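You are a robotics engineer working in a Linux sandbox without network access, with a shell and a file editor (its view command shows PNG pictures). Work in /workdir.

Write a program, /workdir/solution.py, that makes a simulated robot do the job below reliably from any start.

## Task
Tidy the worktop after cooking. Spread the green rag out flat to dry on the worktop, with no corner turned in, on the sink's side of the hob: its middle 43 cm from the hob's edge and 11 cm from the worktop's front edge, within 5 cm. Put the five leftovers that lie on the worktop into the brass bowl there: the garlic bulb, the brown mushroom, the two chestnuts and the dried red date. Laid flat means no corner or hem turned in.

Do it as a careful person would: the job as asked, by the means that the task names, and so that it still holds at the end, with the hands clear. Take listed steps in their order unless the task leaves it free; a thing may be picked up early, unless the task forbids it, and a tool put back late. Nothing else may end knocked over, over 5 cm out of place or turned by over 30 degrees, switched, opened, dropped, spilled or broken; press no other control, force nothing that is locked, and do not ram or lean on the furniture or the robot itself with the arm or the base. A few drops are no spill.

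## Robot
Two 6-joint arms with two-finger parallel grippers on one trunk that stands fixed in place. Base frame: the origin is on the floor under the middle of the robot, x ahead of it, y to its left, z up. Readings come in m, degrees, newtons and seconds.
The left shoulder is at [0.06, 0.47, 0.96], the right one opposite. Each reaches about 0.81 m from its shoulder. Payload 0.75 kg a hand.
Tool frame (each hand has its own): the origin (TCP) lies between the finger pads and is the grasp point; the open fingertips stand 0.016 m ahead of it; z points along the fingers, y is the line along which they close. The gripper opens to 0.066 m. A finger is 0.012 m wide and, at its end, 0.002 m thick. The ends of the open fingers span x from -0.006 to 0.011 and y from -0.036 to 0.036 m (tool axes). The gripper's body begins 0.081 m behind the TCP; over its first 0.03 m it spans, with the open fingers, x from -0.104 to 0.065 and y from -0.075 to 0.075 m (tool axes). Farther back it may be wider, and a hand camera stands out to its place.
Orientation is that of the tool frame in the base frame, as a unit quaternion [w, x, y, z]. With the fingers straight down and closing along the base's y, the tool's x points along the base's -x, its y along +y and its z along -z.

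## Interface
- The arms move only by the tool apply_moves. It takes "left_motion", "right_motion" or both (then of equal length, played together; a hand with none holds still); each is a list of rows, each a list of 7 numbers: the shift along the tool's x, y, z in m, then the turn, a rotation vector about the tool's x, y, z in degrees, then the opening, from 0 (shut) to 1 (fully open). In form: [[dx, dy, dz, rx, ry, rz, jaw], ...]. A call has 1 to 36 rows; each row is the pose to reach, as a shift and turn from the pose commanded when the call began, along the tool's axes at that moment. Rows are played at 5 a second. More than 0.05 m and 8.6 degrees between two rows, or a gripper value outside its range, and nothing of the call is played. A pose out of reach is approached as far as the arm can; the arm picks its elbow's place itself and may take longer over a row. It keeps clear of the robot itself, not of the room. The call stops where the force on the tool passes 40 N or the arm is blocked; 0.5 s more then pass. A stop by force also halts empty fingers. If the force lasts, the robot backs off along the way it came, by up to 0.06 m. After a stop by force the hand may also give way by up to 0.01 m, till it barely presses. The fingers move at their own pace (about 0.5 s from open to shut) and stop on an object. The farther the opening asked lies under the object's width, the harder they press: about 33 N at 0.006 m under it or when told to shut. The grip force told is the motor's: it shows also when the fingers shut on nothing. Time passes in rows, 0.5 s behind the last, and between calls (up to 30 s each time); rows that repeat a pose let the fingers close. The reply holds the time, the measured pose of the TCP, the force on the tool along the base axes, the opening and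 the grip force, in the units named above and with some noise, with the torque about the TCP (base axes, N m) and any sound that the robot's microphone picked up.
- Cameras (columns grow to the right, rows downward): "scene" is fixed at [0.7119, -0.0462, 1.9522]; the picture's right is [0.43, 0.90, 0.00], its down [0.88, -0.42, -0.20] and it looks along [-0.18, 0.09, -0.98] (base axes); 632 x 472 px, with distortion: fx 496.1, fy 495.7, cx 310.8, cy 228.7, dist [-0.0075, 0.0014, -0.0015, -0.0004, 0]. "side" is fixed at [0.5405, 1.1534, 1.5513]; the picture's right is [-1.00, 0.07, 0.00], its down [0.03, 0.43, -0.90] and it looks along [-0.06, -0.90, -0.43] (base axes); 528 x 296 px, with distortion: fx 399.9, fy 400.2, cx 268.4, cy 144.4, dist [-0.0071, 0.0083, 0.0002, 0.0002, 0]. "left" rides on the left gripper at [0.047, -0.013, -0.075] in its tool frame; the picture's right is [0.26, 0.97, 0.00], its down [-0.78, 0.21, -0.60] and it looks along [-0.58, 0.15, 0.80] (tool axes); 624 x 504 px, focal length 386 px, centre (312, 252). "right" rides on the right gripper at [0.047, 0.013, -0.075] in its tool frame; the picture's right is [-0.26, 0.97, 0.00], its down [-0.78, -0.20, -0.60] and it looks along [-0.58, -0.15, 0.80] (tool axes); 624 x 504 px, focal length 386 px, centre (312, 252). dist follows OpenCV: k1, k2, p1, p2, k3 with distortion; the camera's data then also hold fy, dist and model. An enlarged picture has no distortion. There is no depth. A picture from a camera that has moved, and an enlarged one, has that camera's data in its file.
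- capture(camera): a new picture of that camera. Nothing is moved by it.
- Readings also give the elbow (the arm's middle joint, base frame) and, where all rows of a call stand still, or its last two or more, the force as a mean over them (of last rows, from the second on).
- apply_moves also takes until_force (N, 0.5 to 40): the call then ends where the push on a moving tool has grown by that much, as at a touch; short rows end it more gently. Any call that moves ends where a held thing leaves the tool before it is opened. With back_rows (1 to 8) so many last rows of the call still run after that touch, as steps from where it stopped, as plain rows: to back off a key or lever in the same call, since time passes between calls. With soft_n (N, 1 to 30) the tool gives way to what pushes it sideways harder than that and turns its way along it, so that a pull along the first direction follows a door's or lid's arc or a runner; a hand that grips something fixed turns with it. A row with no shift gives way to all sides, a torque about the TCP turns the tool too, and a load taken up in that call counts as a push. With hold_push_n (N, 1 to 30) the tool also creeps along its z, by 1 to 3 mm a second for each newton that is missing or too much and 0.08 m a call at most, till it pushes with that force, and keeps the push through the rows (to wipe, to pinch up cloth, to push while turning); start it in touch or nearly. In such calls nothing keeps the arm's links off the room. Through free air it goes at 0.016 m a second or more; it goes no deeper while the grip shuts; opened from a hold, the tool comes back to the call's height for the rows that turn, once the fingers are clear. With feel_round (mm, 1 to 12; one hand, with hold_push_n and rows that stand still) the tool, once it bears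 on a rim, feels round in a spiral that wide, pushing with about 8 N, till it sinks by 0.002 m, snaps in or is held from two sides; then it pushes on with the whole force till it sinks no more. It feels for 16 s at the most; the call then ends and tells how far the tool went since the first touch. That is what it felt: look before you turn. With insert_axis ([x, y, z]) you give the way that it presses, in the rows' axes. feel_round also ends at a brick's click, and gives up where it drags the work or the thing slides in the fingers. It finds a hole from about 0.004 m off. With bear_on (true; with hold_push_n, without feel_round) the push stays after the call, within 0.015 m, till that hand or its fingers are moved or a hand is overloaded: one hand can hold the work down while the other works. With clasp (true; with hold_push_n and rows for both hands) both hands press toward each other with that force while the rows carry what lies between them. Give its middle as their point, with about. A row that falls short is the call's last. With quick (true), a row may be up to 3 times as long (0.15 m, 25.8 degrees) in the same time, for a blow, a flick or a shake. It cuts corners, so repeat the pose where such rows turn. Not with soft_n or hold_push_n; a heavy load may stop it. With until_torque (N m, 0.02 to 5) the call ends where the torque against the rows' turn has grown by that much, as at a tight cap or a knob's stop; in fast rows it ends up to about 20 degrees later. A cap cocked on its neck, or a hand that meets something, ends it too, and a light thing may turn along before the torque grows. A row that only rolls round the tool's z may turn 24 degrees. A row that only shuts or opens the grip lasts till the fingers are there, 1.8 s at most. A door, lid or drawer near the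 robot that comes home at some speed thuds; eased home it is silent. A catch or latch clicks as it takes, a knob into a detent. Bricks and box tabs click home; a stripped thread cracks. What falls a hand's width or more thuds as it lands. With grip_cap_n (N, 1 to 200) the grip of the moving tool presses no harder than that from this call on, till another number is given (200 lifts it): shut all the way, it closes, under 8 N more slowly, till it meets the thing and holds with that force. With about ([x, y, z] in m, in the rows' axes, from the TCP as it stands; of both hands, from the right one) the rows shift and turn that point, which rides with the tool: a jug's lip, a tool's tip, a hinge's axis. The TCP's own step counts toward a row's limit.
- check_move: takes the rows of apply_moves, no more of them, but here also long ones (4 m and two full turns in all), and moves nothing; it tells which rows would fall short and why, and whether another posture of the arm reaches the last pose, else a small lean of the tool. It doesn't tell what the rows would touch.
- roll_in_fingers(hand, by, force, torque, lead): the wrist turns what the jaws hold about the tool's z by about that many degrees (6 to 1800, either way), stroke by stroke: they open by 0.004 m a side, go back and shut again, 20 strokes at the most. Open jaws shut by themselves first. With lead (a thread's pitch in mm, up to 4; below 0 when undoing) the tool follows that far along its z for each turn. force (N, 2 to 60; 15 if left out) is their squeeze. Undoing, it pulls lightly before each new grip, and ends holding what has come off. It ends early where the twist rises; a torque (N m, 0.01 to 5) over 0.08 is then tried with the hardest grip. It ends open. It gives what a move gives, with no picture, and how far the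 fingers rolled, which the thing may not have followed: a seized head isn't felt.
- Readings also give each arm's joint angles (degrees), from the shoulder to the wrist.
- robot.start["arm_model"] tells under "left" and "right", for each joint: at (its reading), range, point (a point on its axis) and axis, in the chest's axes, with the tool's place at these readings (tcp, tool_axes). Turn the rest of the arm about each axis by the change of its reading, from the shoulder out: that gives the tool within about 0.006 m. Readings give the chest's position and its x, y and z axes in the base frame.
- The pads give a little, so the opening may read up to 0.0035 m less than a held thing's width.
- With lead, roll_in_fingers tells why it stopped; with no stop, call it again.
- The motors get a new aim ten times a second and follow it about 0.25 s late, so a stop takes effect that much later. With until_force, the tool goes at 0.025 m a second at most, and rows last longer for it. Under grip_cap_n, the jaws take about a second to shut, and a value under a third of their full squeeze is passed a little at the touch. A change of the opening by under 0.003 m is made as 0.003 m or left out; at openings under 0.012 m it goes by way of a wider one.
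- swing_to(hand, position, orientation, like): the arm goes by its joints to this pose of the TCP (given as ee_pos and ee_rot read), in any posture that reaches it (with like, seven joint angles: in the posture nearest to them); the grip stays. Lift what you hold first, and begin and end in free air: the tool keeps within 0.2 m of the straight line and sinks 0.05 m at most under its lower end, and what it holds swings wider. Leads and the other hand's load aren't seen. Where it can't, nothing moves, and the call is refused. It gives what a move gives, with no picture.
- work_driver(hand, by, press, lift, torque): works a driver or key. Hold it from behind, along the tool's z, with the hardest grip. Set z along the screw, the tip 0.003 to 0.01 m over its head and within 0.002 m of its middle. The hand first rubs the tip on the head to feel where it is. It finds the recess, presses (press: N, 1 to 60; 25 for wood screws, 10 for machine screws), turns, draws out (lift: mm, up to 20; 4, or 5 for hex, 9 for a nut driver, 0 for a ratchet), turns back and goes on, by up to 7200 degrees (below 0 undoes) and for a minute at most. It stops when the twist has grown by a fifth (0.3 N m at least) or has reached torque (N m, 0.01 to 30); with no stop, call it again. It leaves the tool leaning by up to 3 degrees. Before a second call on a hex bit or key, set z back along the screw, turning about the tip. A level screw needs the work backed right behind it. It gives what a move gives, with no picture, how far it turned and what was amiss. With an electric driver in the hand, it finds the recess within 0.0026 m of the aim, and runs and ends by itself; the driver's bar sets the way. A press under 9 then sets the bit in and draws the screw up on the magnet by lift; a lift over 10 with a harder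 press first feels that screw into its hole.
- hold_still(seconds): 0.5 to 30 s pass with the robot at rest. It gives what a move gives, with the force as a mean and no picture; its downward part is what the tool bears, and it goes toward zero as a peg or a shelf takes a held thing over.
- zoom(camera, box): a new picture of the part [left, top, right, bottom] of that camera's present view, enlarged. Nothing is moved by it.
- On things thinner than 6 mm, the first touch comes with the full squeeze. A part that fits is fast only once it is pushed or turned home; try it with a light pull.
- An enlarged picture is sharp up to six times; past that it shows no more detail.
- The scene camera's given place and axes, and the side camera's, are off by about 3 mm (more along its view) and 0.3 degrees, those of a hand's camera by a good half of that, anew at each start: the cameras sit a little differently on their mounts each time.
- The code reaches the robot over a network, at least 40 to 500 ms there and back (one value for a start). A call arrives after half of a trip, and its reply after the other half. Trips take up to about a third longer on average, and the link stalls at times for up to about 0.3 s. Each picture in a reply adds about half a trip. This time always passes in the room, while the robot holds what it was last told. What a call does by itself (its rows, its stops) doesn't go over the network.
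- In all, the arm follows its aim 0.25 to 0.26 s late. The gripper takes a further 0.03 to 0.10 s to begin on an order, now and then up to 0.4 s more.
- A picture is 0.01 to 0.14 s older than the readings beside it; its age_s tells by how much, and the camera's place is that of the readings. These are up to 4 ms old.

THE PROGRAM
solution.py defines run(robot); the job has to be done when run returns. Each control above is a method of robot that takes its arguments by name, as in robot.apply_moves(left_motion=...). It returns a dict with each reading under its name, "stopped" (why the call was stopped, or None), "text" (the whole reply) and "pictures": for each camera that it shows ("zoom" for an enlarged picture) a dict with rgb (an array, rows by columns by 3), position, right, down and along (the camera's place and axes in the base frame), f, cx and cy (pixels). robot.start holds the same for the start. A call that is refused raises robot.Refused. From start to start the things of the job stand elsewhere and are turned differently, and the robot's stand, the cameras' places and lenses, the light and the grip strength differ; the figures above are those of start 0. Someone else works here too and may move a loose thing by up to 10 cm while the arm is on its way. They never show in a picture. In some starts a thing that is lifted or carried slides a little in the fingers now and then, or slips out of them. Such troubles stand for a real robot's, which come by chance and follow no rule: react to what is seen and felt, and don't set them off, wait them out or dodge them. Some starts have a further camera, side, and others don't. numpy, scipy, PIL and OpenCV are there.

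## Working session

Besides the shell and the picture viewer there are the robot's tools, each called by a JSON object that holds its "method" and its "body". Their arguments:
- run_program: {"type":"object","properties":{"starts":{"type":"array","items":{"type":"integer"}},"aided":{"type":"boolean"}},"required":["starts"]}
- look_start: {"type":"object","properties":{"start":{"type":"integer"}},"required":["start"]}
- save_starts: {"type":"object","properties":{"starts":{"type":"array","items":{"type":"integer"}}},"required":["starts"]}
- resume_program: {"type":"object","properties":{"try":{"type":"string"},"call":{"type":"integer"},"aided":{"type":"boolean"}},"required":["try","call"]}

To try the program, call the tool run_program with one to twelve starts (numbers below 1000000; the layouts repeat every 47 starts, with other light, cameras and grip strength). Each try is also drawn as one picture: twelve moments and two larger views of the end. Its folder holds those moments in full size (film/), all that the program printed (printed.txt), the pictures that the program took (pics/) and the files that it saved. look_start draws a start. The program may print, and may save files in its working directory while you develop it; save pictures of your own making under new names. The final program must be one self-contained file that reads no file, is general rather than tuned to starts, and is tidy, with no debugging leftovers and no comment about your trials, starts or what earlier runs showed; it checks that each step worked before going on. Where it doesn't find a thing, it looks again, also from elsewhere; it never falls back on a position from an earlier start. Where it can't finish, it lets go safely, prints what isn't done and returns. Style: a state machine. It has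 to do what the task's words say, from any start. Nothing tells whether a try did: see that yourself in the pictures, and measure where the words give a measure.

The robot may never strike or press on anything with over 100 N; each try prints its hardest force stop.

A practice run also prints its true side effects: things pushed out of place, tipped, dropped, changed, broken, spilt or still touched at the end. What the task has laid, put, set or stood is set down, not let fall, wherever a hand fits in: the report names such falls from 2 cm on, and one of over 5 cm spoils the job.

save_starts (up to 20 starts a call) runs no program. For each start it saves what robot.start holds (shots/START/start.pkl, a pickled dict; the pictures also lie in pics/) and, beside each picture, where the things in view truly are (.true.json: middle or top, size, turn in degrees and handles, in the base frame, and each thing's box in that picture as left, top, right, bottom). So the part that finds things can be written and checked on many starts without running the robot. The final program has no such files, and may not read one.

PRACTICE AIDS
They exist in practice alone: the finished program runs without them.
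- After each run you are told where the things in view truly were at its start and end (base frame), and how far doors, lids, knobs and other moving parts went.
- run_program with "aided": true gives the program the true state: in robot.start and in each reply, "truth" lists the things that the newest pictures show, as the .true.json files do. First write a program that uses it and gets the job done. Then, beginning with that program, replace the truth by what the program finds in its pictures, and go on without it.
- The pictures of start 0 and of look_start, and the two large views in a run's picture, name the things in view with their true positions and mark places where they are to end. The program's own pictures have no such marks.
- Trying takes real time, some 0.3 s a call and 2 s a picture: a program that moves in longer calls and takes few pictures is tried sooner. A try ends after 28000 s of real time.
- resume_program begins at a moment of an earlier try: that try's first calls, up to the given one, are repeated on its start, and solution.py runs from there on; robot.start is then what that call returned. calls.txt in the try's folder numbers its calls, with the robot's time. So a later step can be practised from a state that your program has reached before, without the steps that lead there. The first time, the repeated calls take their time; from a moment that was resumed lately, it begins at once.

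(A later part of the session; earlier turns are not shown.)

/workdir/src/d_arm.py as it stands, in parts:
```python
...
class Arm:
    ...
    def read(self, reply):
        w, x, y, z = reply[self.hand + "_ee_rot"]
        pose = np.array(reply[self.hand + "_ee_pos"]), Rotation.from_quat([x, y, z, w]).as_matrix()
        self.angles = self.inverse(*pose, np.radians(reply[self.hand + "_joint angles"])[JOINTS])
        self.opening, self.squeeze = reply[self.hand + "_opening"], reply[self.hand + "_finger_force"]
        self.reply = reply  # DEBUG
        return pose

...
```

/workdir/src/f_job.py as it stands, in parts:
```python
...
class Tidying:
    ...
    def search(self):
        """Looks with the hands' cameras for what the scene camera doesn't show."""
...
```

{"method": "run_program", "body": {"starts": [324,316,325,298,299,322,307,308,296,300,303,318]}}

```text
start 324: the program ran to its end; ended at 250 s after 149 calls; force stops 0; side effects: garlic bulb was let fall 3 cm into its place; picture: runs/017_start324/film.png
truly, at the start (base frame, m): green rag middle [0.61, 0.299, 0.881], its own corners [[0.545, 0.359, 0.881], [0.578, 0.216, 0.881], [0.675, 0.239, 0.881], [0.641, 0.381, 0.881]], 100% lying open; worktop top [0.69, -0.1, 0.88], turned -90.0 degrees; dried jujube middle [0.535, -0.275, 0.888], turned -90.0 degrees; brass bowl middle [0.565, -0.114, 0.908], turned -90.0 degrees; garlic bulb middle [0.606, -0.301, 0.898], turned -58.0 degrees; shiitake mushroom middle [0.624, -0.009, 0.897], turned 87.0 degrees; chestnut middle [0.535, 0.075, 0.89], turned -90.0 degrees; chestnut middle [0.535, 0.13, 0.89], turned -90.0 degrees
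truly, at the end (base frame, m): green rag middle [0.637, 0.087, 0.881], its own corners [[0.585, 0.159, 0.881], [0.589, 0.011, 0.881], [0.688, 0.015, 0.881], [0.683, 0.161, 0.881]], 100% lying open; worktop top [0.69, -0.1, 0.88], turned -90.0 degrees; dried jujube middle [0.574, -0.101, 0.892], turned -62.0 degrees; brass bowl middle [0.565, -0.114, 0.908], turned -90.0 degrees; garlic bulb middle [0.589, -0.114, 0.911], turned -104.0 degrees; shiitake mushroom middle [0.561, -0.131, 0.91], turned -163.0 degrees; chestnut middle [0.536, -0.113, 0.897], turned -92.0 degrees; chestnut middle [0.559, -0.089, 0.899], turned -13.0 degrees
truly, parts that move: top kitchen drawer slides from 0 (shut) to 400 (open) mm: 0 at the start, 0 to 0 on the way, 0 at the end; tap lever turns from 0 (shut) to 55 (open) degrees: 0 at the start, 0 to 0 on the way, 0 at the end
The rag is laid out and the leftovers are in the bowl.

start 316: the program ran to its end; ended at 203 s after 118 calls; force stops 0; side effects: chestnut was let fall 2 cm into its place; picture: runs/017_start316/film.png
truly, at the start (base frame, m): green rag middle [0.61, 0.249, 0.881], its own corners [[0.545, 0.309, 0.881], [0.578, 0.166, 0.881], [0.675, 0.189, 0.881], [0.641, 0.331, 0.881]], 100% lying open; worktop top [0.69, -0.15, 0.88], turned -90.0 degrees; dried jujube middle [0.535, -0.325, 0.888], turned -90.0 degrees; brass bowl middle [0.565, -0.164, 0.908], turned -90.0 degrees; garlic bulb middle [0.544, -0.257, 0.898], turned -90.0 degrees; shiitake mushroom middle [0.633, -0.007, 0.897], turned -3.0 degrees; chestnut middle [0.535, 0.025, 0.89], turned -90.0 degrees; chestnut middle [0.535, 0.08, 0.89], turned -90.0 degrees
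truly, at the end (base frame, m): green rag middle [0.635, 0.042, 0.881], its own corners [[0.583, 0.114, 0.881], [0.586, -0.034, 0.881], [0.685, -0.03, 0.881], [0.682, 0.117, 0.881]], 100% lying open; worktop top [0.69, -0.15, 0.88], turned -90.0 degrees; dried jujube middle [0.567, -0.144, 0.892], turned -81.0 degrees; brass bowl middle [0.565, -0.164, 0.908], turned -90.0 degrees; garlic bulb middle [0.545, -0.176, 0.922], turned -117.0 degrees; shiitake mushroom middle [0.587, -0.16, 0.919], turned 30.0 degrees; chestnut middle [0.572, -0.171, 0.894], turned -107.0 degrees; chestnut middle [0.548, -0.157, 0.899], turned -72.0 degrees
truly, parts that move: top kitchen drawer slides from 0 (shut) to 400 (open) mm: 0 at the start, 0 to 0 on the way, 0 at the end; tap lever turns from 0 (shut) to 55 (open) degrees: 0 at the start, 0 to 0 on the way, 0 at the end
The rag is laid out and the leftovers are in the bowl.

start 325: the program ran to its end; ended at 162 s after 100 calls; force stops 0; side effects: none; picture: runs/017_start325/film.png
truly, at the start (base frame, m): green rag middle [0.56, 0.299, 0.881], its own corners [[0.495, 0.359, 0.881], [0.528, 0.216, 0.881], [0.625, 0.239, 0.881], [0.591, 0.381, 0.881]], 100% lying open; worktop top [0.64, -0.1, 0.88], turned -90.0 degrees; dried jujube middle [0.485, -0.275, 0.888], turned -90.0 degrees; brass bowl middle [0.515, -0.114, 0.908], turned -90.0 degrees; garlic bulb middle [0.556, -0.227, 0.898], turned 45.0 degrees; shiitake mushroom middle [0.626, -0.048, 0.897], turned -84.0 degrees; chestnut middle [0.485, 0.075, 0.89], turned -90.0 degrees; chestnut middle [0.485, 0.13, 0.89], turned -90.0 degrees
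truly, at the end (base frame, m): green rag middle [0.584, 0.084, 0.881], its own corners [[0.533, 0.156, 0.881], [0.535, 0.009, 0.881], [0.635, 0.011, 0.881], [0.632, 0.157, 0.881]], 100% lying open; worktop top [0.64, -0.1, 0.88], turned -90.0 degrees; dried jujube middle [0.522, -0.099, 0.892], turned -62.0 degrees; brass bowl middle [0.515, -0.114, 0.908], turned -89.0 degrees; garlic bulb middle [0.542, -0.108, 0.919], turned -22.0 degrees; shiitake mushroom middle [0.495, -0.107, 0.916], turned -119.0 degrees; chestnut middle [0.494, -0.13, 0.895], turned -37.0 degrees; chestnut middle [0.527, -0.129, 0.894], turned -78.0 degrees
truly, parts that move: tap lever turns from 0 (shut) to 55 (open) degrees: 0 at the start, 0 to 0 on the way, 0 at the end; top kitchen drawer slides from 0 (shut) to 400 (open) mm: 0 at the start, 0 to 0 on the way, 0 at the end
The rag is laid out and the leftovers are in the bowl.

start 298: the program ran to its end; ended at 249 s after 124 calls; force stops 0; side effects: chestnut was let fall 3 cm into its place; picture: runs/017_start298/film.png
truly, at the start (base frame, m): green rag middle [0.56, 0.349, 0.881], its own corners [[0.495, 0.409, 0.881], [0.528, 0.266, 0.881], [0.625, 0.289, 0.881], [0.591, 0.431, 0.881]], 100% lying open; worktop top [0.64, -0.05, 0.88], turned -90.0 degrees; dried jujube middle [0.485, -0.225, 0.888], turned -90.0 degrees; brass bowl middle [0.515, -0.064, 0.908], turned -90.0 degrees; garlic bulb middle [0.638, -0.162, 0.898], turned 126.0 degrees; shiitake mushroom middle [0.564, 0.122, 0.897], turned 0.0 degrees; chestnut middle [0.485, 0.125, 0.89], turned -90.0 degrees; chestnut middle [0.485, 0.18, 0.89], turned -90.0 degrees
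truly, at the end (base frame, m): green rag middle [0.588, 0.142, 0.881], its own corners [[0.537, 0.214, 0.881], [0.54, 0.067, 0.881], [0.639, 0.069, 0.881], [0.635, 0.216, 0.881]], 100% lying open; worktop top [0.64, -0.05, 0.88], turned -90.0 degrees; dried jujube middle [0.523, -0.051, 0.892], turned -38.0 degrees; brass bowl middle [0.515, -0.064, 0.908], turned -90.0 degrees; garlic bulb middle [0.535, -0.055, 0.915], turned 114.0 degrees; shiitake mushroom middle [0.498, -0.049, 0.916], turned -28.0 degrees; chestnut middle [0.491, -0.073, 0.895], turned -42.0 degrees; chestnut middle [0.529, -0.076, 0.894], turned -44.0 degrees
truly, parts that move: top kitchen drawer slides from 0 (shut) to 400 (open) mm: 0 at the start, 0 to 0 on the way, 0 at the end; tap lever turns from 0 (shut) to 55 (open) degrees: 0 at the start, 0 to 0 on the way, 0 at the end
The garlic isn't where it was.
The rag is laid out and the leftovers are in the bowl.

start 299: the program ran to its end; ended at 188 s after 117 calls; force stops 0; side effects: chestnut was let fall 2 cm into its place; chestnut was let fall 3 cm into its place; picture: runs/017_start299/film.png
truly, at the start (base frame, m): green rag middle [0.56, 0.349, 0.881], its own corners [[0.495, 0.409, 0.881], [0.528, 0.266, 0.881], [0.625, 0.29, 0.881], [0.591, 0.431, 0.881]], 100% lying open; worktop top [0.64, -0.05, 0.88], turned -90.0 degrees; dried jujube middle [0.485, -0.225, 0.888], turned -90.0 degrees; brass bowl middle [0.515, -0.064, 0.908], turned -90.0 degrees; garlic bulb middle [0.564, -0.233, 0.898], turned -87.0 degrees; shiitake mushroom middle [0.559, 0.049, 0.897], turned -51.0 degrees; chestnut middle [0.485, 0.125, 0.89], turned -90.0 degrees; chestnut middle [0.485, 0.18, 0.89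], turned -90.0 degrees
truly, at the end (base frame, m): green rag middle [0.587, 0.145, 0.881], its own corners [[0.538, 0.219, 0.881], [0.537, 0.071, 0.881], [0.636, 0.072, 0.881], [0.636, 0.219, 0.881]], 100% lying open; worktop top [0.64, -0.05, 0.88], turned -90.0 degrees; dried jujube middle [0.505, -0.045, 0.892], turned -61.0 degrees; brass bowl middle [0.515, -0.064, 0.908], turned -90.0 degrees; garlic bulb middle [0.539, -0.065, 0.922], turned -122.0 degrees; shiitake mushroom middle [0.496, -0.052, 0.919], turned -60.0 degrees; chestnut middle [0.53, -0.064, 0.894], turned -108.0 degrees; chestnut middle [0.502, -0.071, 0.894], turned -28.0 degrees
truly, parts that move: top kitchen drawer slides from 0 (shut) to 400 (open) mm: 0 at the start, 0 to 0 on the way, 0 at the end; tap lever turns from 0 (shut) to 55 (open) degrees: 0 at the start, 0 to 0 on the way, 0 at the end
The rag is laid out and the leftovers are in the bowl.

start 322: the program ran to its end; ended at 219 s after 117 calls; force stops 0; side effects: garlic bulb was let fall 3 cm into its place; shiitake mushroom was let fall 2 cm into its place; picture: runs/017_start322/film.png
truly, at the start (base frame, m): green rag middle [0.56, 0.349, 0.881], its own corners [[0.495, 0.409, 0.881], [0.528, 0.266, 0.881], [0.625, 0.289, 0.881], [0.591, 0.431, 0.881]], 100% lying open; worktop top [0.64, -0.05, 0.88], turned -90.0 degrees; dried jujube middle [0.485, -0.225, 0.888], turned -90.0 degrees; brass bowl middle [0.515, -0.064, 0.908], turned -90.0 degrees; garlic bulb middle [0.575, -0.216, 0.898], turned 107.0 degrees; shiitake mushroom middle [0.597, 0.129, 0.897], turned -73.0 degrees; chestnut middle [0.485, 0.125, 0.89], turned -90.0 degrees; chestnut middle [0.485, 0.18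, 0.89], turned -90.0 degrees
truly, at the end (base frame, m): green rag middle [0.586, 0.137, 0.881], its own corners [[0.537, 0.211, 0.881], [0.536, 0.062, 0.881], [0.635, 0.063, 0.881], [0.635, 0.21, 0.881]], 100% lying open; worktop top [0.64, -0.05, 0.88], turned -90.0 degrees; brass bowl middle [0.515, -0.064, 0.908], turned -90.0 degrees; garlic bulb middle [0.499, -0.079, 0.912], turned 134.0 degrees; shiitake mushroom middle [0.531, -0.048, 0.915], turned -62.0 degrees; chestnut middle [0.496, -0.048, 0.9], turned -126.0 degrees; chestnut middle [0.53, -0.076, 0.894], turned -30.0 degrees
truly, parts that move: top kitchen drawer slides from 0 (shut) to 400 (open) mm: 0 at the start, 0 to 0 on the way, 0 at the end; tap lever turns from 0 (shut) to 55 (open) degrees: 0 at the start, 0 to 0 on the way, 0 at the end
The rag is laid out and the leftovers are in the bowl.

start 307: the program ran to its end; ended at 231 s after 133 calls; force stops 0; side effects: shiitake broken; chestnut was let fall 2 cm into its place; picture: runs/017_start307/film.png
truly, at the start (base frame, m): green rag middle [0.61, 0.299, 0.881], its own corners [[0.545, 0.359, 0.881], [0.578, 0.216, 0.881], [0.675, 0.24, 0.881], [0.641, 0.381, 0.881]], 100% lying open; worktop top [0.69, -0.1, 0.88], turned -90.0 degrees; dried jujube middle [0.535, -0.275, 0.888], turned -90.0 degrees; brass bowl middle [0.565, -0.114, 0.908], turned -90.0 degrees; garlic bulb middle [0.677, -0.192, 0.898], turned 72.0 degrees; shiitake mushroom middle [0.611, 0.052, 0.897], turned 157.0 degrees; chestnut middle [0.535, 0.075, 0.89], turned -90.0 degrees; chestnut middle [0.535, 0.13, 0.89], turned -90.0 degrees
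truly, at the end (base frame, m): green rag middle [0.638, 0.092, 0.881], its own corners [[0.587, 0.165, 0.881], [0.59, 0.016, 0.881], [0.689, 0.019, 0.881], [0.686, 0.165, 0.881]], 100% lying open; worktop top [0.69, -0.1, 0.88], turned -90.0 degrees; dried jujube middle [0.548, -0.1, 0.892], turned -41.0 degrees; brass bowl middle [0.564, -0.114, 0.908], turned -89.0 degrees; garlic bulb middle [0.569, -0.092, 0.918], turned 66.0 degrees; shiitake mushroom middle [0.541, -0.123, 0.918], turned 154.0 degrees; chestnut middle [0.571, -0.113, 0.894], turned -118.0 degrees; chestnut middle [0.59, -0.119, 0.901], turned -63.0 degrees
truly, parts that move: top kitchen drawer slides from 0 (shut) to 400 (open) mm: 0 at the start, 0 to 0 on the way, 0 at the end; tap lever turns from 0 (shut) to 55 (open) degrees: 0 at the start, 0 to 0 on the way, 0 at the end
The rag is laid out and the leftovers are in the bowl.

start 308: the program ran to its end; ended at 379 s after 201 calls; force stops 5, the hardest at 40 N; side effects: chestnut was let fall 2 cm into its place; picture: runs/017_start308/film.png
truly, at the start (base frame, m): green rag middle [0.61, 0.299, 0.881], its own corners [[0.545, 0.359, 0.881], [0.578, 0.216, 0.881], [0.675, 0.24, 0.881], [0.641, 0.381, 0.881]], 100% lying open; worktop top [0.69, -0.1, 0.88], turned -90.0 degrees; dried jujube middle [0.535, -0.275, 0.888], turned -90.0 degrees; brass bowl middle [0.565, -0.114, 0.908], turned -90.0 degrees; garlic bulb middle [0.616, -0.273, 0.898], turned -164.0 degrees; shiitake mushroom middle [0.612, 0.077, 0.897], turned 89.0 degrees; chestnut middle [0.535, 0.075, 0.89], turned -90.0 degrees; chestnut middle [0.535, 0.13, 0.89], turned -90.0 degrees
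truly, at the end (base frame, m): green rag middle [0.633, 0.094, 0.881], its own corners [[0.582, 0.167, 0.881], [0.585, 0.019, 0.881], [0.684, 0.022, 0.881], [0.68, 0.168, 0.881]], 100% lying open; worktop top [0.69, -0.1, 0.88], turned -90.0 degrees; dried jujube middle [0.57, -0.11, 0.892], turned -59.0 degrees; brass bowl middle [0.565, -0.114, 0.908], turned -90.0 degrees; garlic bulb middle [0.563, -0.131, 0.909], turned -162.0 degrees; shiitake mushroom middle [0.611, -0.027, 0.897], turned 83.0 degrees; chestnut middle [0.539, -0.119, 0.899], turned -65.0 degrees; chestnut middle [0.566, -0.088, 0.894], turned 48.0 degrees
truly, parts that move: top kitchen drawer slides from 0 (shut) to 400 (open) mm: 0 at the start, 0 to 0 on the way, 0 at the end; tap lever turns from 0 (shut) to 55 (open) degrees: 0 at the start, 0 to 0 on the way, 0 at the end
The mushroom isn't between the fingers.
Stopped in carry: stopped in row 10 (left hand): the force on the tool passed its limit at 40 N (the readings are from after the stop); the commanded pose is now the measured one
Stopped in carry: stopped in row 9 (left hand): the force on the tool passed its limit at 40 N (the readings are from after the stop); the commanded pose is now the measured one
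Stopped in carry: stopped in row 9 (left hand): the force on the tool passed its limit at 40 N (the readings are from after the stop); the commanded pose is now the measured one
Stopped in carry: stopped in row 10 (left hand): the force on the tool passed its limit at 40 N (the readings are from after the stop); the commanded pose is now the measured one
Stopped in carry: stopped in row 9 (left hand): the force on the tool passed its limit at 40 N (the readings are from after the stop); the commanded pose is now the measured one
Not done: a mushroom still lies on the worktop.

start 296: the program ran to its end; ended at 199 s after 118 calls; force stops 0; side effects: none; picture: runs/017_start296/film.png
truly, at the start (base frame, m): green rag middle [0.61, 0.249, 0.881], its own corners [[0.545, 0.309, 0.881], [0.578, 0.166, 0.881], [0.675, 0.189, 0.881], [0.641, 0.331, 0.881]], 100% lying open; worktop top [0.69, -0.15, 0.88], turned -90.0 degrees; dried jujube middle [0.535, -0.325, 0.888], turned -90.0 degrees; brass bowl middle [0.565, -0.164, 0.908], turned -90.0 degrees; garlic bulb middle [0.658, -0.333, 0.898], turned 17.0 degrees; shiitake mushroom middle [0.626, 0.003, 0.897], turned 136.0 degrees; chestnut middle [0.535, 0.025, 0.89], turned -90.0 degrees; chestnut middle [0.535, 0.08, 0.89], turned -90.0 degrees
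truly, at the end (base frame, m): green rag middle [0.632, 0.047, 0.881], its own corners [[0.576, 0.116, 0.881], [0.588, -0.031, 0.881], [0.687, -0.022, 0.881], [0.674, 0.123, 0.881]], 100% lying open; worktop top [0.69, -0.15, 0.88], turned -90.0 degrees; brass bowl middle [0.565, -0.164, 0.908], turned -90.0 degrees; garlic bulb middle [0.548, -0.178, 0.92], turned 49.0 degrees; shiitake mushroom middle [0.57, -0.144, 0.915], turned -152.0 degrees; chestnut middle [0.548, -0.167, 0.896], turned -108.0 degrees; chestnut middle [0.576, -0.184, 0.895], turned -159.0 degrees
truly, parts that move: top kitchen drawer slides from 0 (shut) to 400 (open) mm: 0 at the start, 0 to 0 on the way, 0 at the end; tap lever turns from 0 (shut) to 55 (open) degrees: 0 at the start, 0 to 0 on the way, 0 at the end
The rag is laid out and the leftovers are in the bowl.

start 300: the program ran to its end; ended at 207 s after 116 calls; force stops 0; side effects: chestnut was let fall 3 cm into its place; picture: runs/017_start300/film.png
truly, at the start (base frame, m): green rag middle [0.56, 0.349, 0.881], its own corners [[0.495, 0.409, 0.881], [0.528, 0.266, 0.881], [0.625, 0.289, 0.881], [0.591, 0.431, 0.881]], 100% lying open; worktop top [0.64, -0.05, 0.88], turned -90.0 degrees; dried jujube middle [0.485, -0.225, 0.888], turned -90.0 degrees; brass bowl middle [0.515, -0.064, 0.908], turned -90.0 degrees; garlic bulb middle [0.552, -0.174, 0.898], turned 69.0 degrees; shiitake mushroom middle [0.614, 0.125, 0.897], turned -141.0 degrees; chestnut middle [0.485, 0.125, 0.89], turned -90.0 degrees; chestnut middle [0.485, 0.18, 0.89], turned -90.0 degrees
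truly, at the end (base frame, m): green rag middle [0.573, 0.143, 0.881], its own corners [[0.503, 0.198, 0.881], [0.549, 0.057, 0.881], [0.642, 0.088, 0.881], [0.597, 0.227, 0.881]], 100% lying open; worktop top [0.64, -0.05, 0.88], turned -90.0 degrees; dried jujube middle [0.529, -0.053, 0.892], turned -27.0 degrees; brass bowl middle [0.514, -0.063, 0.908], turned -90.0 degrees; garlic bulb middle [0.542, -0.055, 0.917], turned -2.0 degrees; shiitake mushroom middle [0.501, -0.049, 0.912], turned -165.0 degrees; chestnut middle [0.495, -0.082, 0.895], turned -39.0 degrees; chestnut middle [0.53, -0.083, 0.893], turned -88.0 degrees
truly, parts that move: top kitchen drawer slides from 0 (shut) to 400 (open) mm: 0 at the start, 0 to 0 on the way, 0 at the end; tap lever turns from 0 (shut) to 55 (open) degrees: 0 at the start, 0 to 0 on the way, 0 at the end
The rag is laid out and the leftovers are in the bowl.

start 303: the program ran to its end; ended at 209 s after 116 calls; force stops 0; side effects: chestnut was let fall 3 cm into its place; picture: runs/017_start303/film.png
truly, at the start (base frame, m): green rag middle [0.56, 0.349, 0.881], its own corners [[0.495, 0.409, 0.881], [0.528, 0.266, 0.881], [0.625, 0.289, 0.881], [0.591, 0.431, 0.881]], 100% lying open; worktop top [0.64, -0.05, 0.88], turned -90.0 degrees; dried jujube middle [0.485, -0.225, 0.888], turned -90.0 degrees; brass bowl middle [0.515, -0.064, 0.908], turned -90.0 degrees; garlic bulb middle [0.571, -0.205, 0.898], turned -171.0 degrees; shiitake mushroom middle [0.551, 0.117, 0.897], turned -33.0 degrees; chestnut middle [0.485, 0.125, 0.89], turned -90.0 degrees; chestnut middle [0.485, 0.18, 0.89], turned -90.0 degrees
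truly, at the end (base frame, m): green rag middle [0.587, 0.14, 0.881], its own corners [[0.539, 0.215, 0.881], [0.535, 0.068, 0.881], [0.635, 0.065, 0.881], [0.637, 0.212, 0.881]], 100% lying open; worktop top [0.64, -0.05, 0.88], turned -90.0 degrees; dried jujube middle [0.523, -0.052, 0.892], turned -45.0 degrees; brass bowl middle [0.515, -0.064, 0.908], turned -90.0 degrees; garlic bulb middle [0.512, -0.041, 0.915], turned -148.0 degrees; shiitake mushroom middle [0.501, -0.077, 0.921], turned -35.0 degrees; chestnut middle [0.495, -0.08, 0.895], turned -33.0 degrees; chestnut middle [0.528, -0.076, 0.894], turned -46.0 degrees
truly, parts that move: top kitchen drawer slides from 0 (shut) to 400 (open) mm: 0 at the start, 0 to 0 on the way, 0 at the end; tap lever turns from 0 (shut) to 55 (open) degrees: 0 at the start, 0 to 0 on the way, 0 at the end
The rag is laid out and the leftovers are in the bowl.

start 318: the program ran to its end; ended at 249 s after 136 calls; force stops 0; side effects: chestnut was let fall 4 cm into its place; picture: runs/017_start318/film.png
truly, at the start (base frame, m): green rag middle [0.61, 0.299, 0.881], its own corners [[0.545, 0.359, 0.881], [0.578, 0.216, 0.881], [0.675, 0.24, 0.881], [0.641, 0.381, 0.881]], 100% lying open; worktop top [0.69, -0.1, 0.88], turned -90.0 degrees; dried jujube middle [0.535, -0.275, 0.888], turned -90.0 degrees; brass bowl middle [0.565, -0.114, 0.908], turned -90.0 degrees; garlic bulb middle [0.616, -0.277, 0.898], turned 155.0 degrees; shiitake mushroom middle [0.574, 0.002, 0.897], turned 108.0 degrees; chestnut middle [0.535, 0.075, 0.89], turned -90.0 degrees; chestnut middle [0.535, 0.13, 0.89], turned -90.0 degrees
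truly, at the end (base frame, m): green rag middle [0.64, 0.114, 0.881], its own corners [[0.588, 0.186, 0.881], [0.592, 0.038, 0.881], [0.691, 0.042, 0.881], [0.686, 0.189, 0.881]], 100% lying open; worktop top [0.69, -0.1, 0.88], turned -90.0 degrees; dried jujube middle [0.57, -0.115, 0.892], turned -40.0 degrees; brass bowl middle [0.562, -0.115, 0.908], turned -86.0 degrees; garlic bulb middle [0.576, -0.099, 0.914], turned -163.0 degrees; shiitake mushroom middle [0.546, -0.135, 0.919], turned 161.0 degrees; chestnut middle [0.58, -0.131, 0.896], turned -113.0 degrees; chestnut middle [0.55, -0.104, 0.894], turned -81.0 degrees
truly, parts that move: top kitchen drawer slides from 0 (shut) to 400 (open) mm: 0 at the start, 0 to 0 on the way, 0 at the end; tap lever turns from 0 (shut) to 55 (open) degrees: 0 at the start, 0 to 0 on the way, 0 at the end
The mushroom isn't between the fingers.
Stopped in carry: stopped in row 9 (left hand): the held thing left the tool; the commanded pose is now the measured one
The rag is laid out and the leftovers are in the bowl.
```

```bash
cd /workdir; cat > show.sh <<'E'
#!/bin/bash
grep -v '^   locate\|^move\|^  \[\|^STATE\|^still\|^look\|^rag corner' runs/$1/debug.txt | cut -c1-${2:-230} | head -${3:-70}
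E
chmod +x show.sh; ./show.sh 017_start307; echo; ./show.sh 017_start308 260 90
```

```text
SURVEY 0 rag (array([0.087, 0.644]), array([0.101, 0.151], dtype=float32)) bowl [ 0.558 -0.115] [('date', 0.529, -0.277), ('mushroom', 0.604, 0.052), ('chestnut', 0.527, 0.131), ('chestnut', 0.527, 0.075), ('garlic', 0.671, -0.196
PLAN mushroom left worktop at [0.602 0.054 0.916] yaw -38 tilt 44 width 0.012 open 0.036 cost 2.3 11.6 release [ 0.546 -0.011  0.916] tilt 44.0
settle miss [ 0.1 -1.5  0.5]
grip left 0.0 t 22.2 jaw 0.0092 6.1
settle miss [-0.  -0.6  1.6]
grip left 0.022199999999999998 t 29.4 jaw 0.0221 0.0
SURVEY 1 rag (array([0.087, 0.644]), array([0.101, 0.151], dtype=float32)) bowl [ 0.558 -0.115] [('date', 0.529, -0.277), ('mushroom', 0.548, -0.01), ('chestnut', 0.527, 0.131), ('chestnut', 0.527, 0.075), ('garlic', 0.671, -0.196
PLAN slide left [0.591 0.282 0.901] [0.61  0.071 0.901] tilt 40.0
press miss [ 2.7 -1.5  1.2]
slide miss [4.6 0.1 1.2]
SURVEY 2 rag (array([0.116, 0.435]), array([0.101, 0.15 ], dtype=float32)) bowl [ 0.558 -0.115] [('date', 0.529, -0.277), ('mushroom', 0.548, -0.01), ('chestnut', 0.527, 0.131), ('chestnut', 0.527, 0.075), ('garlic', 0.671, -0.196
  options date [None, ('r', True, 1.1, 4.2)]
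  options chestnut [('l', True, 1.5, 26.7), None, ('l', False, 2.1, 35.8), None]
  options chestnut [('l', True, 2.0, 27.0), ('r', True, 4.6, 8.3), ('l', False, 2.0, 16.6), ('r', False, 4.8, 12.1)]
PLAN date right bowl at [ 0.532 -0.277  0.896] yaw 4 tilt 0 width 0.021 open 0.045 cost 1.1 4.2 release [ 0.558 -0.115  0.916] tilt 24.0
settle miss [-0.4 -0.5  0. ]
grip right 0.0 t 72.8 jaw 0.0192 6.6
settle miss [-0.7  0.4 -0.5]
grip right 0.03219999999999999 t 82.8 jaw 0.0321 0.1
SURVEY 3 rag (array([0.116, 0.435]), array([0.101, 0.15 ], dtype=float32)) bowl [ 0.558 -0.115] [('mushroom', 0.548, -0.01), ('chestnut', 0.527, 0.131), ('chestnut', 0.527, 0.075), ('garlic', 0.671, -0.196)] in: []
  options chestnut [('l', True, 1.5, 25.1), None, ('l', False, 2.1, 35.8), None]
  options chestnut [('l', True, 2.0, 25.8), ('r', True, 4.7, 8.6), ('l', False, 2.1, 16.8), ('r', False, 4.9, 12.0)]
PLAN chestnut right bowl at [0.524 0.075 0.897] yaw 43 tilt 52 width 0.03 open 0.048 cost 4.7 8.6 release [ 0.57  -0.113  0.925] tilt 32.0
settle miss [ 0.4 -0.5  0.2]
grip right 0.0 t 103.4 jaw 0.0286 8.7
settle miss [-1.1 -0.4 -0.6]
grip right 0.0416 t 113.6 jaw 0.0413 0.1
SURVEY 4 rag (array([0.116, 0.435]), array([0.101, 0.15 ], dtype=float32)) bowl [ 0.558 -0.115] [('mushroom', 0.548, -0.01), ('chestnut', 0.527, 0.131), ('garlic', 0.671, -0.196)] in: []
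  options chestnut [('l', True, 1.5, 25.1), None, ('l', False, 1.8, 16.8), None]
PLAN chestnut left worktop at [0.53  0.131 0.898] yaw -90 tilt 28 width 0.027 open 0.051 cost 1.8 16.8 release [0.55  0.077 0.899] tilt 28.0
settle miss [ 0.5 -0.4  1.8]
grip left 0.0 t 132.5 jaw 0.0316 8.9
settle miss [-0.6 -1.   1.6]
grip left 0.0446 t 140.6 jaw 0.0443 0.0
SURVEY 5 rag (array([0.116, 0.435]), array([0.101, 0.15 ], dtype=float32)) bowl [ 0.558 -0.115] [('mushroom', 0.548, -0.01), ('chestnut', 0.55, 0.077), ('garlic', 0.671, -0.196)] in: []
  options chestnut [('l', True, 1.6, 23.0), ('r', True, 7.7, 11.4), ('l', False, 1.7, 35.2), ('r', False, 7.7, 15.7)]
PLAN chestnut right bowl at [0.545 0.072 0.897] yaw 36 tilt 52 width 0.033 open 0.045 cost 7.7 11.4 release [ 0.579 -0.116  0.926] tilt 32.0
settle miss [-0.4  1.6  0.3]
grip right 0.0 t 160.6 jaw 0.0319 8.3
settle miss [-0.5  1.6  0.6]
grip right 0.044899999999999995 t 170.6 jaw 0.0448 0.1
SURVEY 6 rag (array([0.116, 0.435]), array([0.101, 0.15 ], dtype=float32)) bowl [ 0.558 -0.115] [('mushroom', 0.548, -0.01), ('garlic', 0.671, -0.196)] in: []
  options mushroom [('l', True, 2.4, 15.0), ('r', True, 3.3, 6.1)]
PLAN mushroom right bowl at [ 0.544 -0.01   0.915] yaw 7 tilt 48 width 0.012 open 0.036 cost 3.3 6.1 release [ 0.539 -0.125  0.941] tilt 24.0
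settle miss [-0.3  1.4  0.1]
grip right 0.0 t 188.4 jaw 0.0076 22.0
settle miss [0.5 0.3 2.9]
grip right 0.0206 t 197.8 jaw 0.0211 0.1
SURVEY 7 rag (array([0.116, 0.435]), array([0.101, 0.15 ], dtype=float32)) bowl [ 0.557 -0.115] [('garlic', 0.671, -0.196)] in: ['mushroom']
  options garlic [None, ('r', True, 2.3, 6.0)]
PLAN garlic right bowl at [ 0.67  -0.195  0.899] yaw 42 tilt 40 width 0.051 open 0.066 cost 2.3 6.0 release [ 0.573 -0.103  0.928] tilt 32.0
settle miss [-0.2  0.5  0.1]
grip right 0.0 t 215.1 jaw 0.0451 8.0
settle miss [-0.7  1.7  2.5]
grip right 0.0581 t 225.3 jaw 0.0581 0.0
SURVEY 8 rag (array([0.116, 0.435]), array([0.101, 0.15 ], dtype=float32)) bowl [ 0.557 -0.115] [] in: ['mushroom', 'garlic']

SURVEY 0 rag (array([0.087, 0.637]), array([0.101, 0.15 ], dtype=float32)) bowl [ 0.571 -0.114] [('date', 0.542, -0.274), ('mushroom', 0.618, 0.076), ('chestnut', 0.539, 0.129), ('chestnut', 0.539, 0.074), ('garlic', 0.623, -0.27)] in: []
PLAN mushroom left worktop at [0.616 0.078 0.916] yaw -35 tilt 40 width 0.012 open 0.036 cost 2.0 11.3 release [ 0.559 -0.007  0.916] tilt 40.0
settle miss [-0.5  0.3  0.2]
grip left 0.0 t 22.1 jaw 0.0 6.4
grip left 0.012 t 23.6 jaw 0.012 0.0
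SURVEY 1 rag (array([0.087, 0.637]), array([0.101, 0.149], dtype=float32)) bowl [ 0.571 -0.114] [('date', 0.542, -0.274), ('mushroom', 0.615, -0.023), ('chestnut', 0.539, 0.129), ('chestnut', 0.54, 0.074), ('garlic', 0.623, -0.27)] in: []
PLAN slide left [0.605 0.278 0.902] [0.624 0.074 0.902] tilt 36.0
press miss [ 2.6 -2.1 -3.1]
slide miss [ 3.  -0.3 -2.9]
SURVEY 2 rag (array([0.11 , 0.432]), array([0.1  , 0.149], dtype=float32)) bowl [ 0.571 -0.114] [('date', 0.542, -0.274), ('mushroom', 0.615, -0.023), ('chestnut', 0.539, 0.129), ('chestnut', 0.539, 0.074), ('garlic', 0.623, -0.27)] in: []
  options date [None, ('r', True, 1.1, 4.0)]
  options chestnut [('l', True, 1.3, 22.1), None, ('l', False, 2.1, 13.0), None]
  options chestnut [('l', True, 1.6, 22.2), ('r', True, 3.8, 7.8), ('l', False, 2.0, 13.0), ('r', False, 4.1, 11.4)]
PLAN date right bowl at [ 0.546 -0.273  0.896] yaw 4 tilt 0 width 0.021 open 0.045 cost 1.1 4.0 release [ 0.571 -0.114  0.914] tilt 24.0
settle miss [ 0.4 -0.5  1.1]
grip right 0.0 t 72.2 jaw 0.019 8.2
settle miss [-1.8 -0.7 -4.7]
grip right 0.032 t 82.5 jaw 0.0319 0.0
SURVEY 3 rag (array([0.11 , 0.432]), array([0.1  , 0.149], dtype=float32)) bowl [ 0.571 -0.114] [('mushroom', 0.615, -0.023), ('chestnut', 0.539, 0.129), ('chestnut', 0.539, 0.074), ('garlic', 0.624, -0.27)] in: []
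  options chestnut [('l', True, 1.3, 20.6), None, ('l', False, 2.1, 13.1), None]
  options chestnut [('l', True, 1.6, 20.9), ('r', True, 3.9, 7.5), ('l', False, 2.0, 13.0), ('r', False, 4.2, 11.3)]
PLAN chestnut right bowl at [0.539 0.075 0.897] yaw 55 tilt 52 width 0.031 open 0.054 cost 3.9 7.5 release [ 0.573 -0.111  0.924] tilt 24.0
settle miss [ 0.3 -0.7  0.4]
grip right 0.0 t 107.1 jaw 0.029 6.6
settle miss [-0.1 -1.  -0.5]
grip right 0.041999999999999996 t 117.4 jaw 0.042 0.1
SURVEY 4 rag (array([0.11 , 0.432]), array([0.1  , 0.149], dtype=float32)) bowl [ 0.571 -0.114] [('mushroom', 0.615, -0.023), ('chestnut', 0.539, 0.129), ('garlic', 0.624, -0.271)] in: []
  options chestnut [('l', True, 1.2, 20.8), None, ('l', False, 2.1, 12.7), None]
PLAN chestnut left worktop at [0.539 0.127 0.898] yaw -47 tilt 36 width 0.03 open 0.054 cost 2.1 12.7 release [0.561 0.005 0.899] tilt 36.0
settle miss [-0.5  0.4 -0.5]
grip left 0.0 t 138.0 jaw 0.0288 6.3
settle miss [-0.9 -0.4 -0.5]
grip left 0.041800000000000004 t 145.9 jaw 0.042 0.1
SURVEY 5 rag (array([0.11 , 0.432]), array([0.1  , 0.149], dtype=float32)) bowl [ 0.571 -0.114] [('mushroom', 0.615, -0.023), ('chestnut', 0.557, 0.009), ('garlic', 0.624, -0.27)] in: []
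  options chestnut [('l', True, 1.9, 21.6), ('r', True, 3.9, 7.0), ('l', False, 1.9, 13.1), ('r', False, 3.9, 10.4)]
PLAN chestnut right bowl at [0.552 0.008 0.898] yaw 14 tilt 44 width 0.032 open 0.057 cost 3.9 7.0 release [ 0.575 -0.105  0.926] tilt 32.0
settle miss [-0.   0.2 -0.4]
grip right 0.0 t 169.4 jaw 0.0319 9.0
settle miss [-0.4  0.1  0.3]
grip right 0.044899999999999995 t 180.1 jaw 0.0451 0.0
SURVEY 6 rag (array([0.11 , 0.432]), array([0.1  , 0.149], dtype=float32)) bowl [ 0.571 -0.114] [('mushroom', 0.615, -0.023), ('garlic', 0.623, -0.27)] in: []
  options mushroom [('l', True, 4.1, 12.4), None, ('l', False, 4.6, 15.0), None]
PLAN mushroom left bowl at [ 0.612 -0.02   0.915] yaw -48 tilt 54 width 0.012 open 0.036 cost 4.1 12.4 release [ 0.542 -0.098  0.952] tilt 56.0
settle miss [-1.1 -1.1  0.4]
grip left 0.0 t 201.1 jaw 0.0094 10.8
STOPPED stopped in row 10 (left hand): the force on the tool passed its limit at 40 N (the readings are from after the stop); the commanded pose is now the measured one | TEXT t: 203.8 ; left_ee_pos: [0.5611, -0.0696, 0.9934] ; left_ee_rot: [0.432, 0.349, 0.80
settle miss [-0.7  0.3 -0.5]
grip left 0.0224 t 211.5 jaw 0.0223 0.1
SURVEY 7 rag (array([0.11 , 0.432]), array([0.1  , 0.149], dtype=float32)) bowl [ 0.571 -0.114] [('mushroom', 0.615, -0.023), ('garlic', 0.624, -0.271)] in: []
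  options mushroom [('l', True, 7.7, 16.4), None, ('l', False, 7.9, 19.0), None]
PLAN mushroom left bowl at [ 0.611 -0.021  0.915] yaw -24 tilt 56 width 0.012 open 0.024 cost 7.7 16.4 release [ 0.55  -0.088  0.952] tilt 56.0
settle miss [ 0.9 -2.1  4.8]
grip left 0.0 t 233.3 jaw 0.0096 3.4
STOPPED stopped in row 9 (left hand): the force on the tool passed its limit at 40 N (the readings are from after the stop); the commanded pose is now the measured one | TEXT t: 235.7 ; left_ee_pos: [0.5723, -0.0643, 1.0143] ; left_ee_rot: [0.455, 0.284, 0.822
settle miss [ 0.5 -0.   3.1]
grip left 0.0226 t 243.2 jaw 0.0226 0.2
SURVEY 8 rag (array([0.11 , 0.432]), array([0.1  , 0.149], dtype=float32)) bowl [ 0.571 -0.114] [('mushroom', 0.615, -0.026), ('garlic', 0.624, -0.27)] in: []
  options mushroom [('l', True, 9.0, 17.7), None, ('l', False, 9.2, 21.6), None]
PLAN mushroom left bowl at [ 0.614 -0.024  0.912] yaw -66 tilt 60 width 0.012 open 0.036 cost 9.0 17.7 release [ 0.552 -0.091  0.949] tilt 56.0
settle miss [ 1.2  1.  -0.1]
grip left 0.0 t 265.0 jaw 0.0096 6.7
STOPPED stopped in row 9 (left hand): the force on the tool passed its limit at 40 N (the readings are from after the stop); the commanded pose is now the measured one | TEXT t: 267.6 ; left_ee_pos: [0.5692, -0.0675, 0.9889] ; left_ee_rot: [0.438, 0.368, 0.785
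settle miss [-1.  -1.3  3.6]
grip left 0.0226 t 275.5 jaw 0.0228 0.0
SURVEY 9 rag (array([0.11 , 0.432]), array([0.1  , 0.149], dtype=float32)) bowl [ 0.571 -0.114] [('mushroom', 0.616, -0.026), ('garlic', 0.624, -0.27)] in: []
  options mushroom [('l', True, 15.0, 24.0), None, ('l', False, 15.3, 26.0), None]
PLAN mushroom left bowl at [ 0.613 -0.023  0.915] yaw -48 tilt 54 width 0.012 open 0.03 cost 15.0 24.0 release [ 0.542 -0.098  0.953] tilt 56.0
settle miss [-1.1  0.   1.3]
grip left 0.0 t 297.9 jaw 0.0089 10.8
STOPPED stopped in row 10 (left hand): the force on the tool passed its limit at 40 N (the readings are from after the stop); the commanded pose is now the measured one | TEXT t: 300.7 ; left_ee_pos: [0.5513, -0.0808, 0.9933] ; left_ee_rot: [0.43, 0.351, 0.801
settle miss [-0.6 -0.5  1.1]
grip left 0.0219 t 308.7 jaw 0.0218 0.2
SURVEY 10 rag (array([0.11 , 0.432]), array([0.1  , 0.149], dtype=float32)) bowl [ 0.571 -0.114] [('mushroom', 0.615, -0.028), ('garlic', 0.624, -0.27)] in: []
  options mushroom [('l', True, 15.1, 23.9), None, ('l', False, 15.3, 27.6), None]
PLAN mushroom left bowl at [ 0.613 -0.026  0.912] yaw -66 tilt 60 width 0.012 open 0.036 cost 15.1 23.9 release [ 0.545 -0.101  0.948] tilt 56.0
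settle miss [ 0.2  0.2 -0.8]
grip left 0.0 t 330.2 jaw 0.0091 11.1
STOPPED stopped in row 9 (left hand): the force on the tool passed its limit at 40 N (the readings are from after the stop); the commanded pose is now the measured one | TEXT t: 332.7 ; left_ee_pos: [0.5766, -0.0646, 1.0022] ; left_ee_rot: [0.443, 0.391, 0.766
settle miss [ 0.2 -0.3  0.8]
grip left 0.0221 t 340.8 jaw 0.0221 0.0
SURVEY 11 rag (array([0.11 , 0.432]), array([0.1  , 0.149], dtype=float32)) bowl [ 0.571 -0.114] [('mushroom', 0.617, -0.027), ('garlic', 0.624, -0.27)] in: []
  options mushroom [None, None, None, None]
  options garlic [None, ('r', True, 0.9, 4.6)]
PLAN garlic right bowl at [ 0.623 -0.27   0.899] yaw 50 tilt 16 width 0.05 open 0.066 cost 0.9 4.6 release [ 0.57  -0.114  0.93 ] tilt 24.0
settle miss [-1.   3.1 -1.4]
grip right 0.0 t 361.6 jaw 0.0478 7.2
settle miss [-0.4  0.9 -3.1]
grip right 0.06080000000000001 t 372.1 jaw 0.0607 0.1
SURVEY 12 rag (array([0.11 , 0.432]), array([0.1  , 0.149], dtype=float32)) bowl [ 0.571 -0.114] [('mushroom', 0.617, -0.027)] in: ['garlic']
  options mushroom [None, None, None, None]
```

```bash
cd /workdir; cat > t_grip.py <<'E'
import re,glob,sys,pickle
for f in sorted(sum([glob.glob(f'runs/{p}*/debug.txt') for p in sys.argv[2:]],[])):
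    L=open(f).read().split('\n');on=False
    for l in L:
        if l.startswith('PLAN'):
            on=l.split()[1]==sys.argv[1];o=[]
            if on: m=re.search(r'tilt (\d+) width \S+ open (\S+)',l);head=f'{f[5:-10]} {l.split()[2][0]} t{m[1]} o{m[2]}';got=False
        elif on and l.startswith('grip'):
            w=l.split()
            if w[2]=='0.0': got=True;o.append(f'{float(w[-2])*1000:.1f}/{w[-1]}')
            else: print(head,' '.join(o));on=False
        elif on and got and l.startswith('move'):
            w=l.split();o.append(f'{float(w[-2])*1000:.1f}/{w[-1]}')
E
python3 t_grip.py mushroom 011 012 013 014 015 016 017 | cut -c1-120
```

```text
011_start149 l t48 o0.036 9.9/6.3 9.9/6.4 9.9/6.7 9.9/6.7
011_start149 r t40 o0.036 9.6/6.7 9.6/6.1 9.6/6.8 9.6/6.5
012_start148 r t40 o0.03 9.2/7.1 9.2/6.0 9.2/7.0 9.2/7.2
012_start148 r t12 o0.036 9.1/11.8 9.1/11.9 9.1/11.6 9.1/11.0
012_start157 l t24 o0.036 10.3/6.4 10.3/6.5 10.3/6.1 10.3/5.9
012_start157 l t24 o0.036 11.0/3.1 10.6/4.1 10.6/4.8 10.6/4.8
012_start158 l t32 o0.036 10.6/5.5 10.6/5.2 10.6/5.3 10.6/5.2
012_start158 l t24 o0.036 10.9/7.9 10.5/7.2 10.5/7.5 10.5/7.5
012_start160 l t32 o0.036 9.5/8.9 9.6/6.7 9.6/6.3 9.6/6.0
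012_start160 r t32 o0.03 9.7/8.7 9.7/9.5 9.7/8.5 9.7/9.4
012_start172 l t48 o0.036 10.2/6.7 10.2/6.0 10.2/6.5 10.2/6.4
012_start172 r t40 o0.03 9.6/7.1 9.6/6.3 9.6/6.8 9.6/7.0
012_start177 l t44 o0.036 9.9/6.7 9.9/6.6 9.9/6.4 9.9/6.4
012_start177 r t48 o0.03 9.6/6.5 9.6/5.6 9.6/6.0 9.6/6.3
012_start181 l t28 o0.036 9.8/6.0 10.1/4.6 10.1/4.2 10.1/4.6
012_start181 l t20 o0.036 9.5/11.0 9.5/11.0 9.5/11.7 9.5/11.2
012_start183 l t52 o0.036 10.1/8.4 9.9/8.8 9.9/8.4 9.9/8.7
012_start183 r t48 o0.03 10.1/5.2 10.1/4.4 10.1/5.5 10.1/4.4
012_start184 r t44 o0.036 9.7/7.4 9.7/8.1 9.7/7.0 9.7/8.1
013_start235 l t32 o0.036 0.0/6.3
013_start235 l t56 o0.036 10.0/10.8 10.0/11.2 10.0/10.4 10.0/10.6
013_start236 l t36 o0.036 9.4/10.4 9.4/10.5 9.4/10.9 9.4/10.9
013_start236 r t36 o0.03 9.4/6.2 9.4/6.7 9.4/6.4 9.4/6.0
013_start237 r t40 o0.036 9.6/6.2 9.6/6.6 9.6/5.9 9.6/6.1
013_start237 r t0 o0.036 10.4/4.8 10.4/4.6 10.4/4.3 10.4/4.6
013_start238 l t44 o0.036 10.1/5.7 10.1/5.8 10.1/6.1 10.1/5.9
013_start238 r t36 o0.03 9.7/6.1 9.7/6.3 9.7/6.4 10.1/6.9
013_start239 r t44 o0.036 9.5/6.8 9.5/6.5 9.5/6.8 9.5/6.5
013_start239 r t4 o0.036 10.2/6.5 10.2/6.1 10.2/6.4 10.2/6.6
013_start240 r t40 o0.03 9.7/8.8 9.7/8.8 9.7/9.0 9.7/9.0
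013_start240 r t16 o0.036 11.0/3.7 10.9/3.3 10.9/3.7 10.9/3.5
013_start241 l t48 o0.036 9.6/5.7 9.6/5.6 9.6/5.8 9.6/5.9
013_start241 r t36 o0.03 9.4/6.1 9.4/5.6 9.4/5.7 9.4/6.6
013_start244 r t48 o0.036 9.3/6.3 9.3/6.2 9.3/5.3 9.3/6.4
013_start244 r t12 o0.036 9.3/6.9 9.3/7.2 9.3/8.0 9.3/7.7
013_start248 l t48 o0.036 9.9/5.4 9.9/5.7 9.9/6.0 9.9/5.6
013_start248 r t40 o0.03 9.9/5.1 9.9/5.0 9.9/5.2 9.9/5.7
013_start249 r t52 o0.036 9.2/14.6 9.2/14.1 9.2/14.4 9.2/14.5
013_start249 r t20 o0.036 10.0/12.8 10.0/12.1 10.0/11.9 10.0/11.8
013_start260 l t44 o0.036 9.7/5.3 9.7/5.7 9.7/5.4 9.7/5.7
013_start260 r t48 o0.03 10.1/3.6 10.1/4.0 10.1/4.1 10.1/4.6
013_start261 l t40 o0.036 10.1/6.4 10.1/7.3 10.1/6.7 10.1/7.0
013_start261 r t48 o0.024 9.9/6.4 9.9/6.2 9.9/6.3 9.9/6.2
014_start14 l t64 o0.036 9.1/6.5 9.1/6.4 9.1/6.7 9.1/6.7
014_start14 r t60 o0.036 9.1/6.0 9.1/6.7 9.1/6.4 9.1/6.5
014_start14 r t8 o0.036 9.9/6.9 9.9/6.5 9.9/6.1 9.9/6.5
014_start25 l t64 o0.036 10.4/3.8 10.3/3.4 10.3/4.3 10.4/3.8
014_start25 l t64 o0.03 10.3/7.3 10.3/7.5 10.3/6.6 10.3/7.2
015_start14 r t52 o0.036 9.1/5.9 9.1/6.1 9.1/6.5 9.1/6.7
015_start237 r t40 o0.036 9.2/6.5 9.2/4.8 9.2/4.6 9.2/4.6 9.6/4.7
015_start248 l t48 o0.036 9.5/8.1 9.5/8.3 9.5/8.8 9.5/8.2
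015_start25 l t44 o0.036 10.4/3.8 10.4/3.5 10.4/4.4 10.4/3.8
016_start291 r t52 o0.036 9.9/5.3 9.9/5.5 9.9/5.4 9.7/5.1
016_start291 r t16 o0.036 10.4/4.6 10.4/4.8 10.5/5.5 10.5/5.5
017_start296 r t52 o0.036 10.5/3.4 10.5/3.1 10.5/2.6 10.5/2.9
017_start296 r t8 o0.036 9.5/8.6 9.5/8.8 9.5/7.7 9.5/8.6
017_start298 l t24 o0.036 10.8/4.1 10.6/3.5 10.6/3.4 10.6/3.3
017_start298 l t24 o0.036 9.7/5.2 9.7/5.3 9.7/5.5 9.7/5.0
017_start299 l t32 o0.036 10.1/7.1 10.1/6.8 10.1/6.9 10.1/7.1
017_start299 l t24 o0.036 9.4/10.7 9.4/11.5 9.4/10.5 9.4/11.3
017_start300 l t32 o0.036 9.5/6.5 9.5/6.5 9.5/6.5 9.5/6.0
017_start300 l t24 o0.036 9.2/7.4 9.2/7.3 9.2/7.3 9.2/7.2
017_start303 l t24 o0.036 10.1/15.9 10.7/5.6 10.7/4.9 10.7/5.1
017_start303 l t24 o0.036 10.9/3.0 10.9/3.2 10.9/2.7 10.9/3.4
017_start307 l t44 o0.036 9.2/6.1 9.2/5.8 9.2/6.0 9.2/5.7
017_start307 r t48 o0.036 7.6/22.0 7.0/19.9 7.0/20.0 7.0/19.8
017_start308 l t40 o0.036 0.0/6.4
017_start308 l t54 o0.036 9.4/10.8 9.4/11.1 9.4/11.3 9.4/11.2
017_start308 l t56 o0.024 9.6/3.4 9.6/2.8 9.6/3.2 9.6/3.4
017_start308 l t60 o0.036 9.6/6.7 9.6/6.0 9.6/6.8 9.6/5.9
017_start308 l t54 o0.03 8.9/10.8 8.9/11.2 8.9/10.9 8.9/11.2
017_start308 l t60 o0.036 9.1/11.1 9.1/10.9 9.1/11.3 9.1/11.5
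017_start316 r t52 o0.036 9.9/4.4 9.9/4.6 9.9/4.3 9.9/4.2
017_start316 r t12 o0.036 10.6/4.3 10.6/4.0 10.6/4.0 10.6/4.0
017_start318 l t44 o0.036 0.0/18.0
017_start318 l t58 o0.036 9.9/3.5
017_start318 r t52 o0.03 8.6/11.2 8.6/11.3 8.6/11.5 8.6/11.4
017_start322 l t28 o0.036 9.9/3.8 9.9/4.0 9.9/4.4 9.9/4.4
017_start322 l t24 o0.036 10.4/4.3 10.4/4.1 10.4/3.5 10.4/4.0
017_start324 l t54 o0.036 10.1/4.7 9.8/4.3 9.8/4.5 9.8/5.0
017_start324 r t48 o0.036 8.6/12.5 8.6/12.3 8.6/12.0 8.4/12.4
017_start325 r t44 o0.036 9.5/5.7 9.5/5.9 9.5/5.6 9.5/5.6
```

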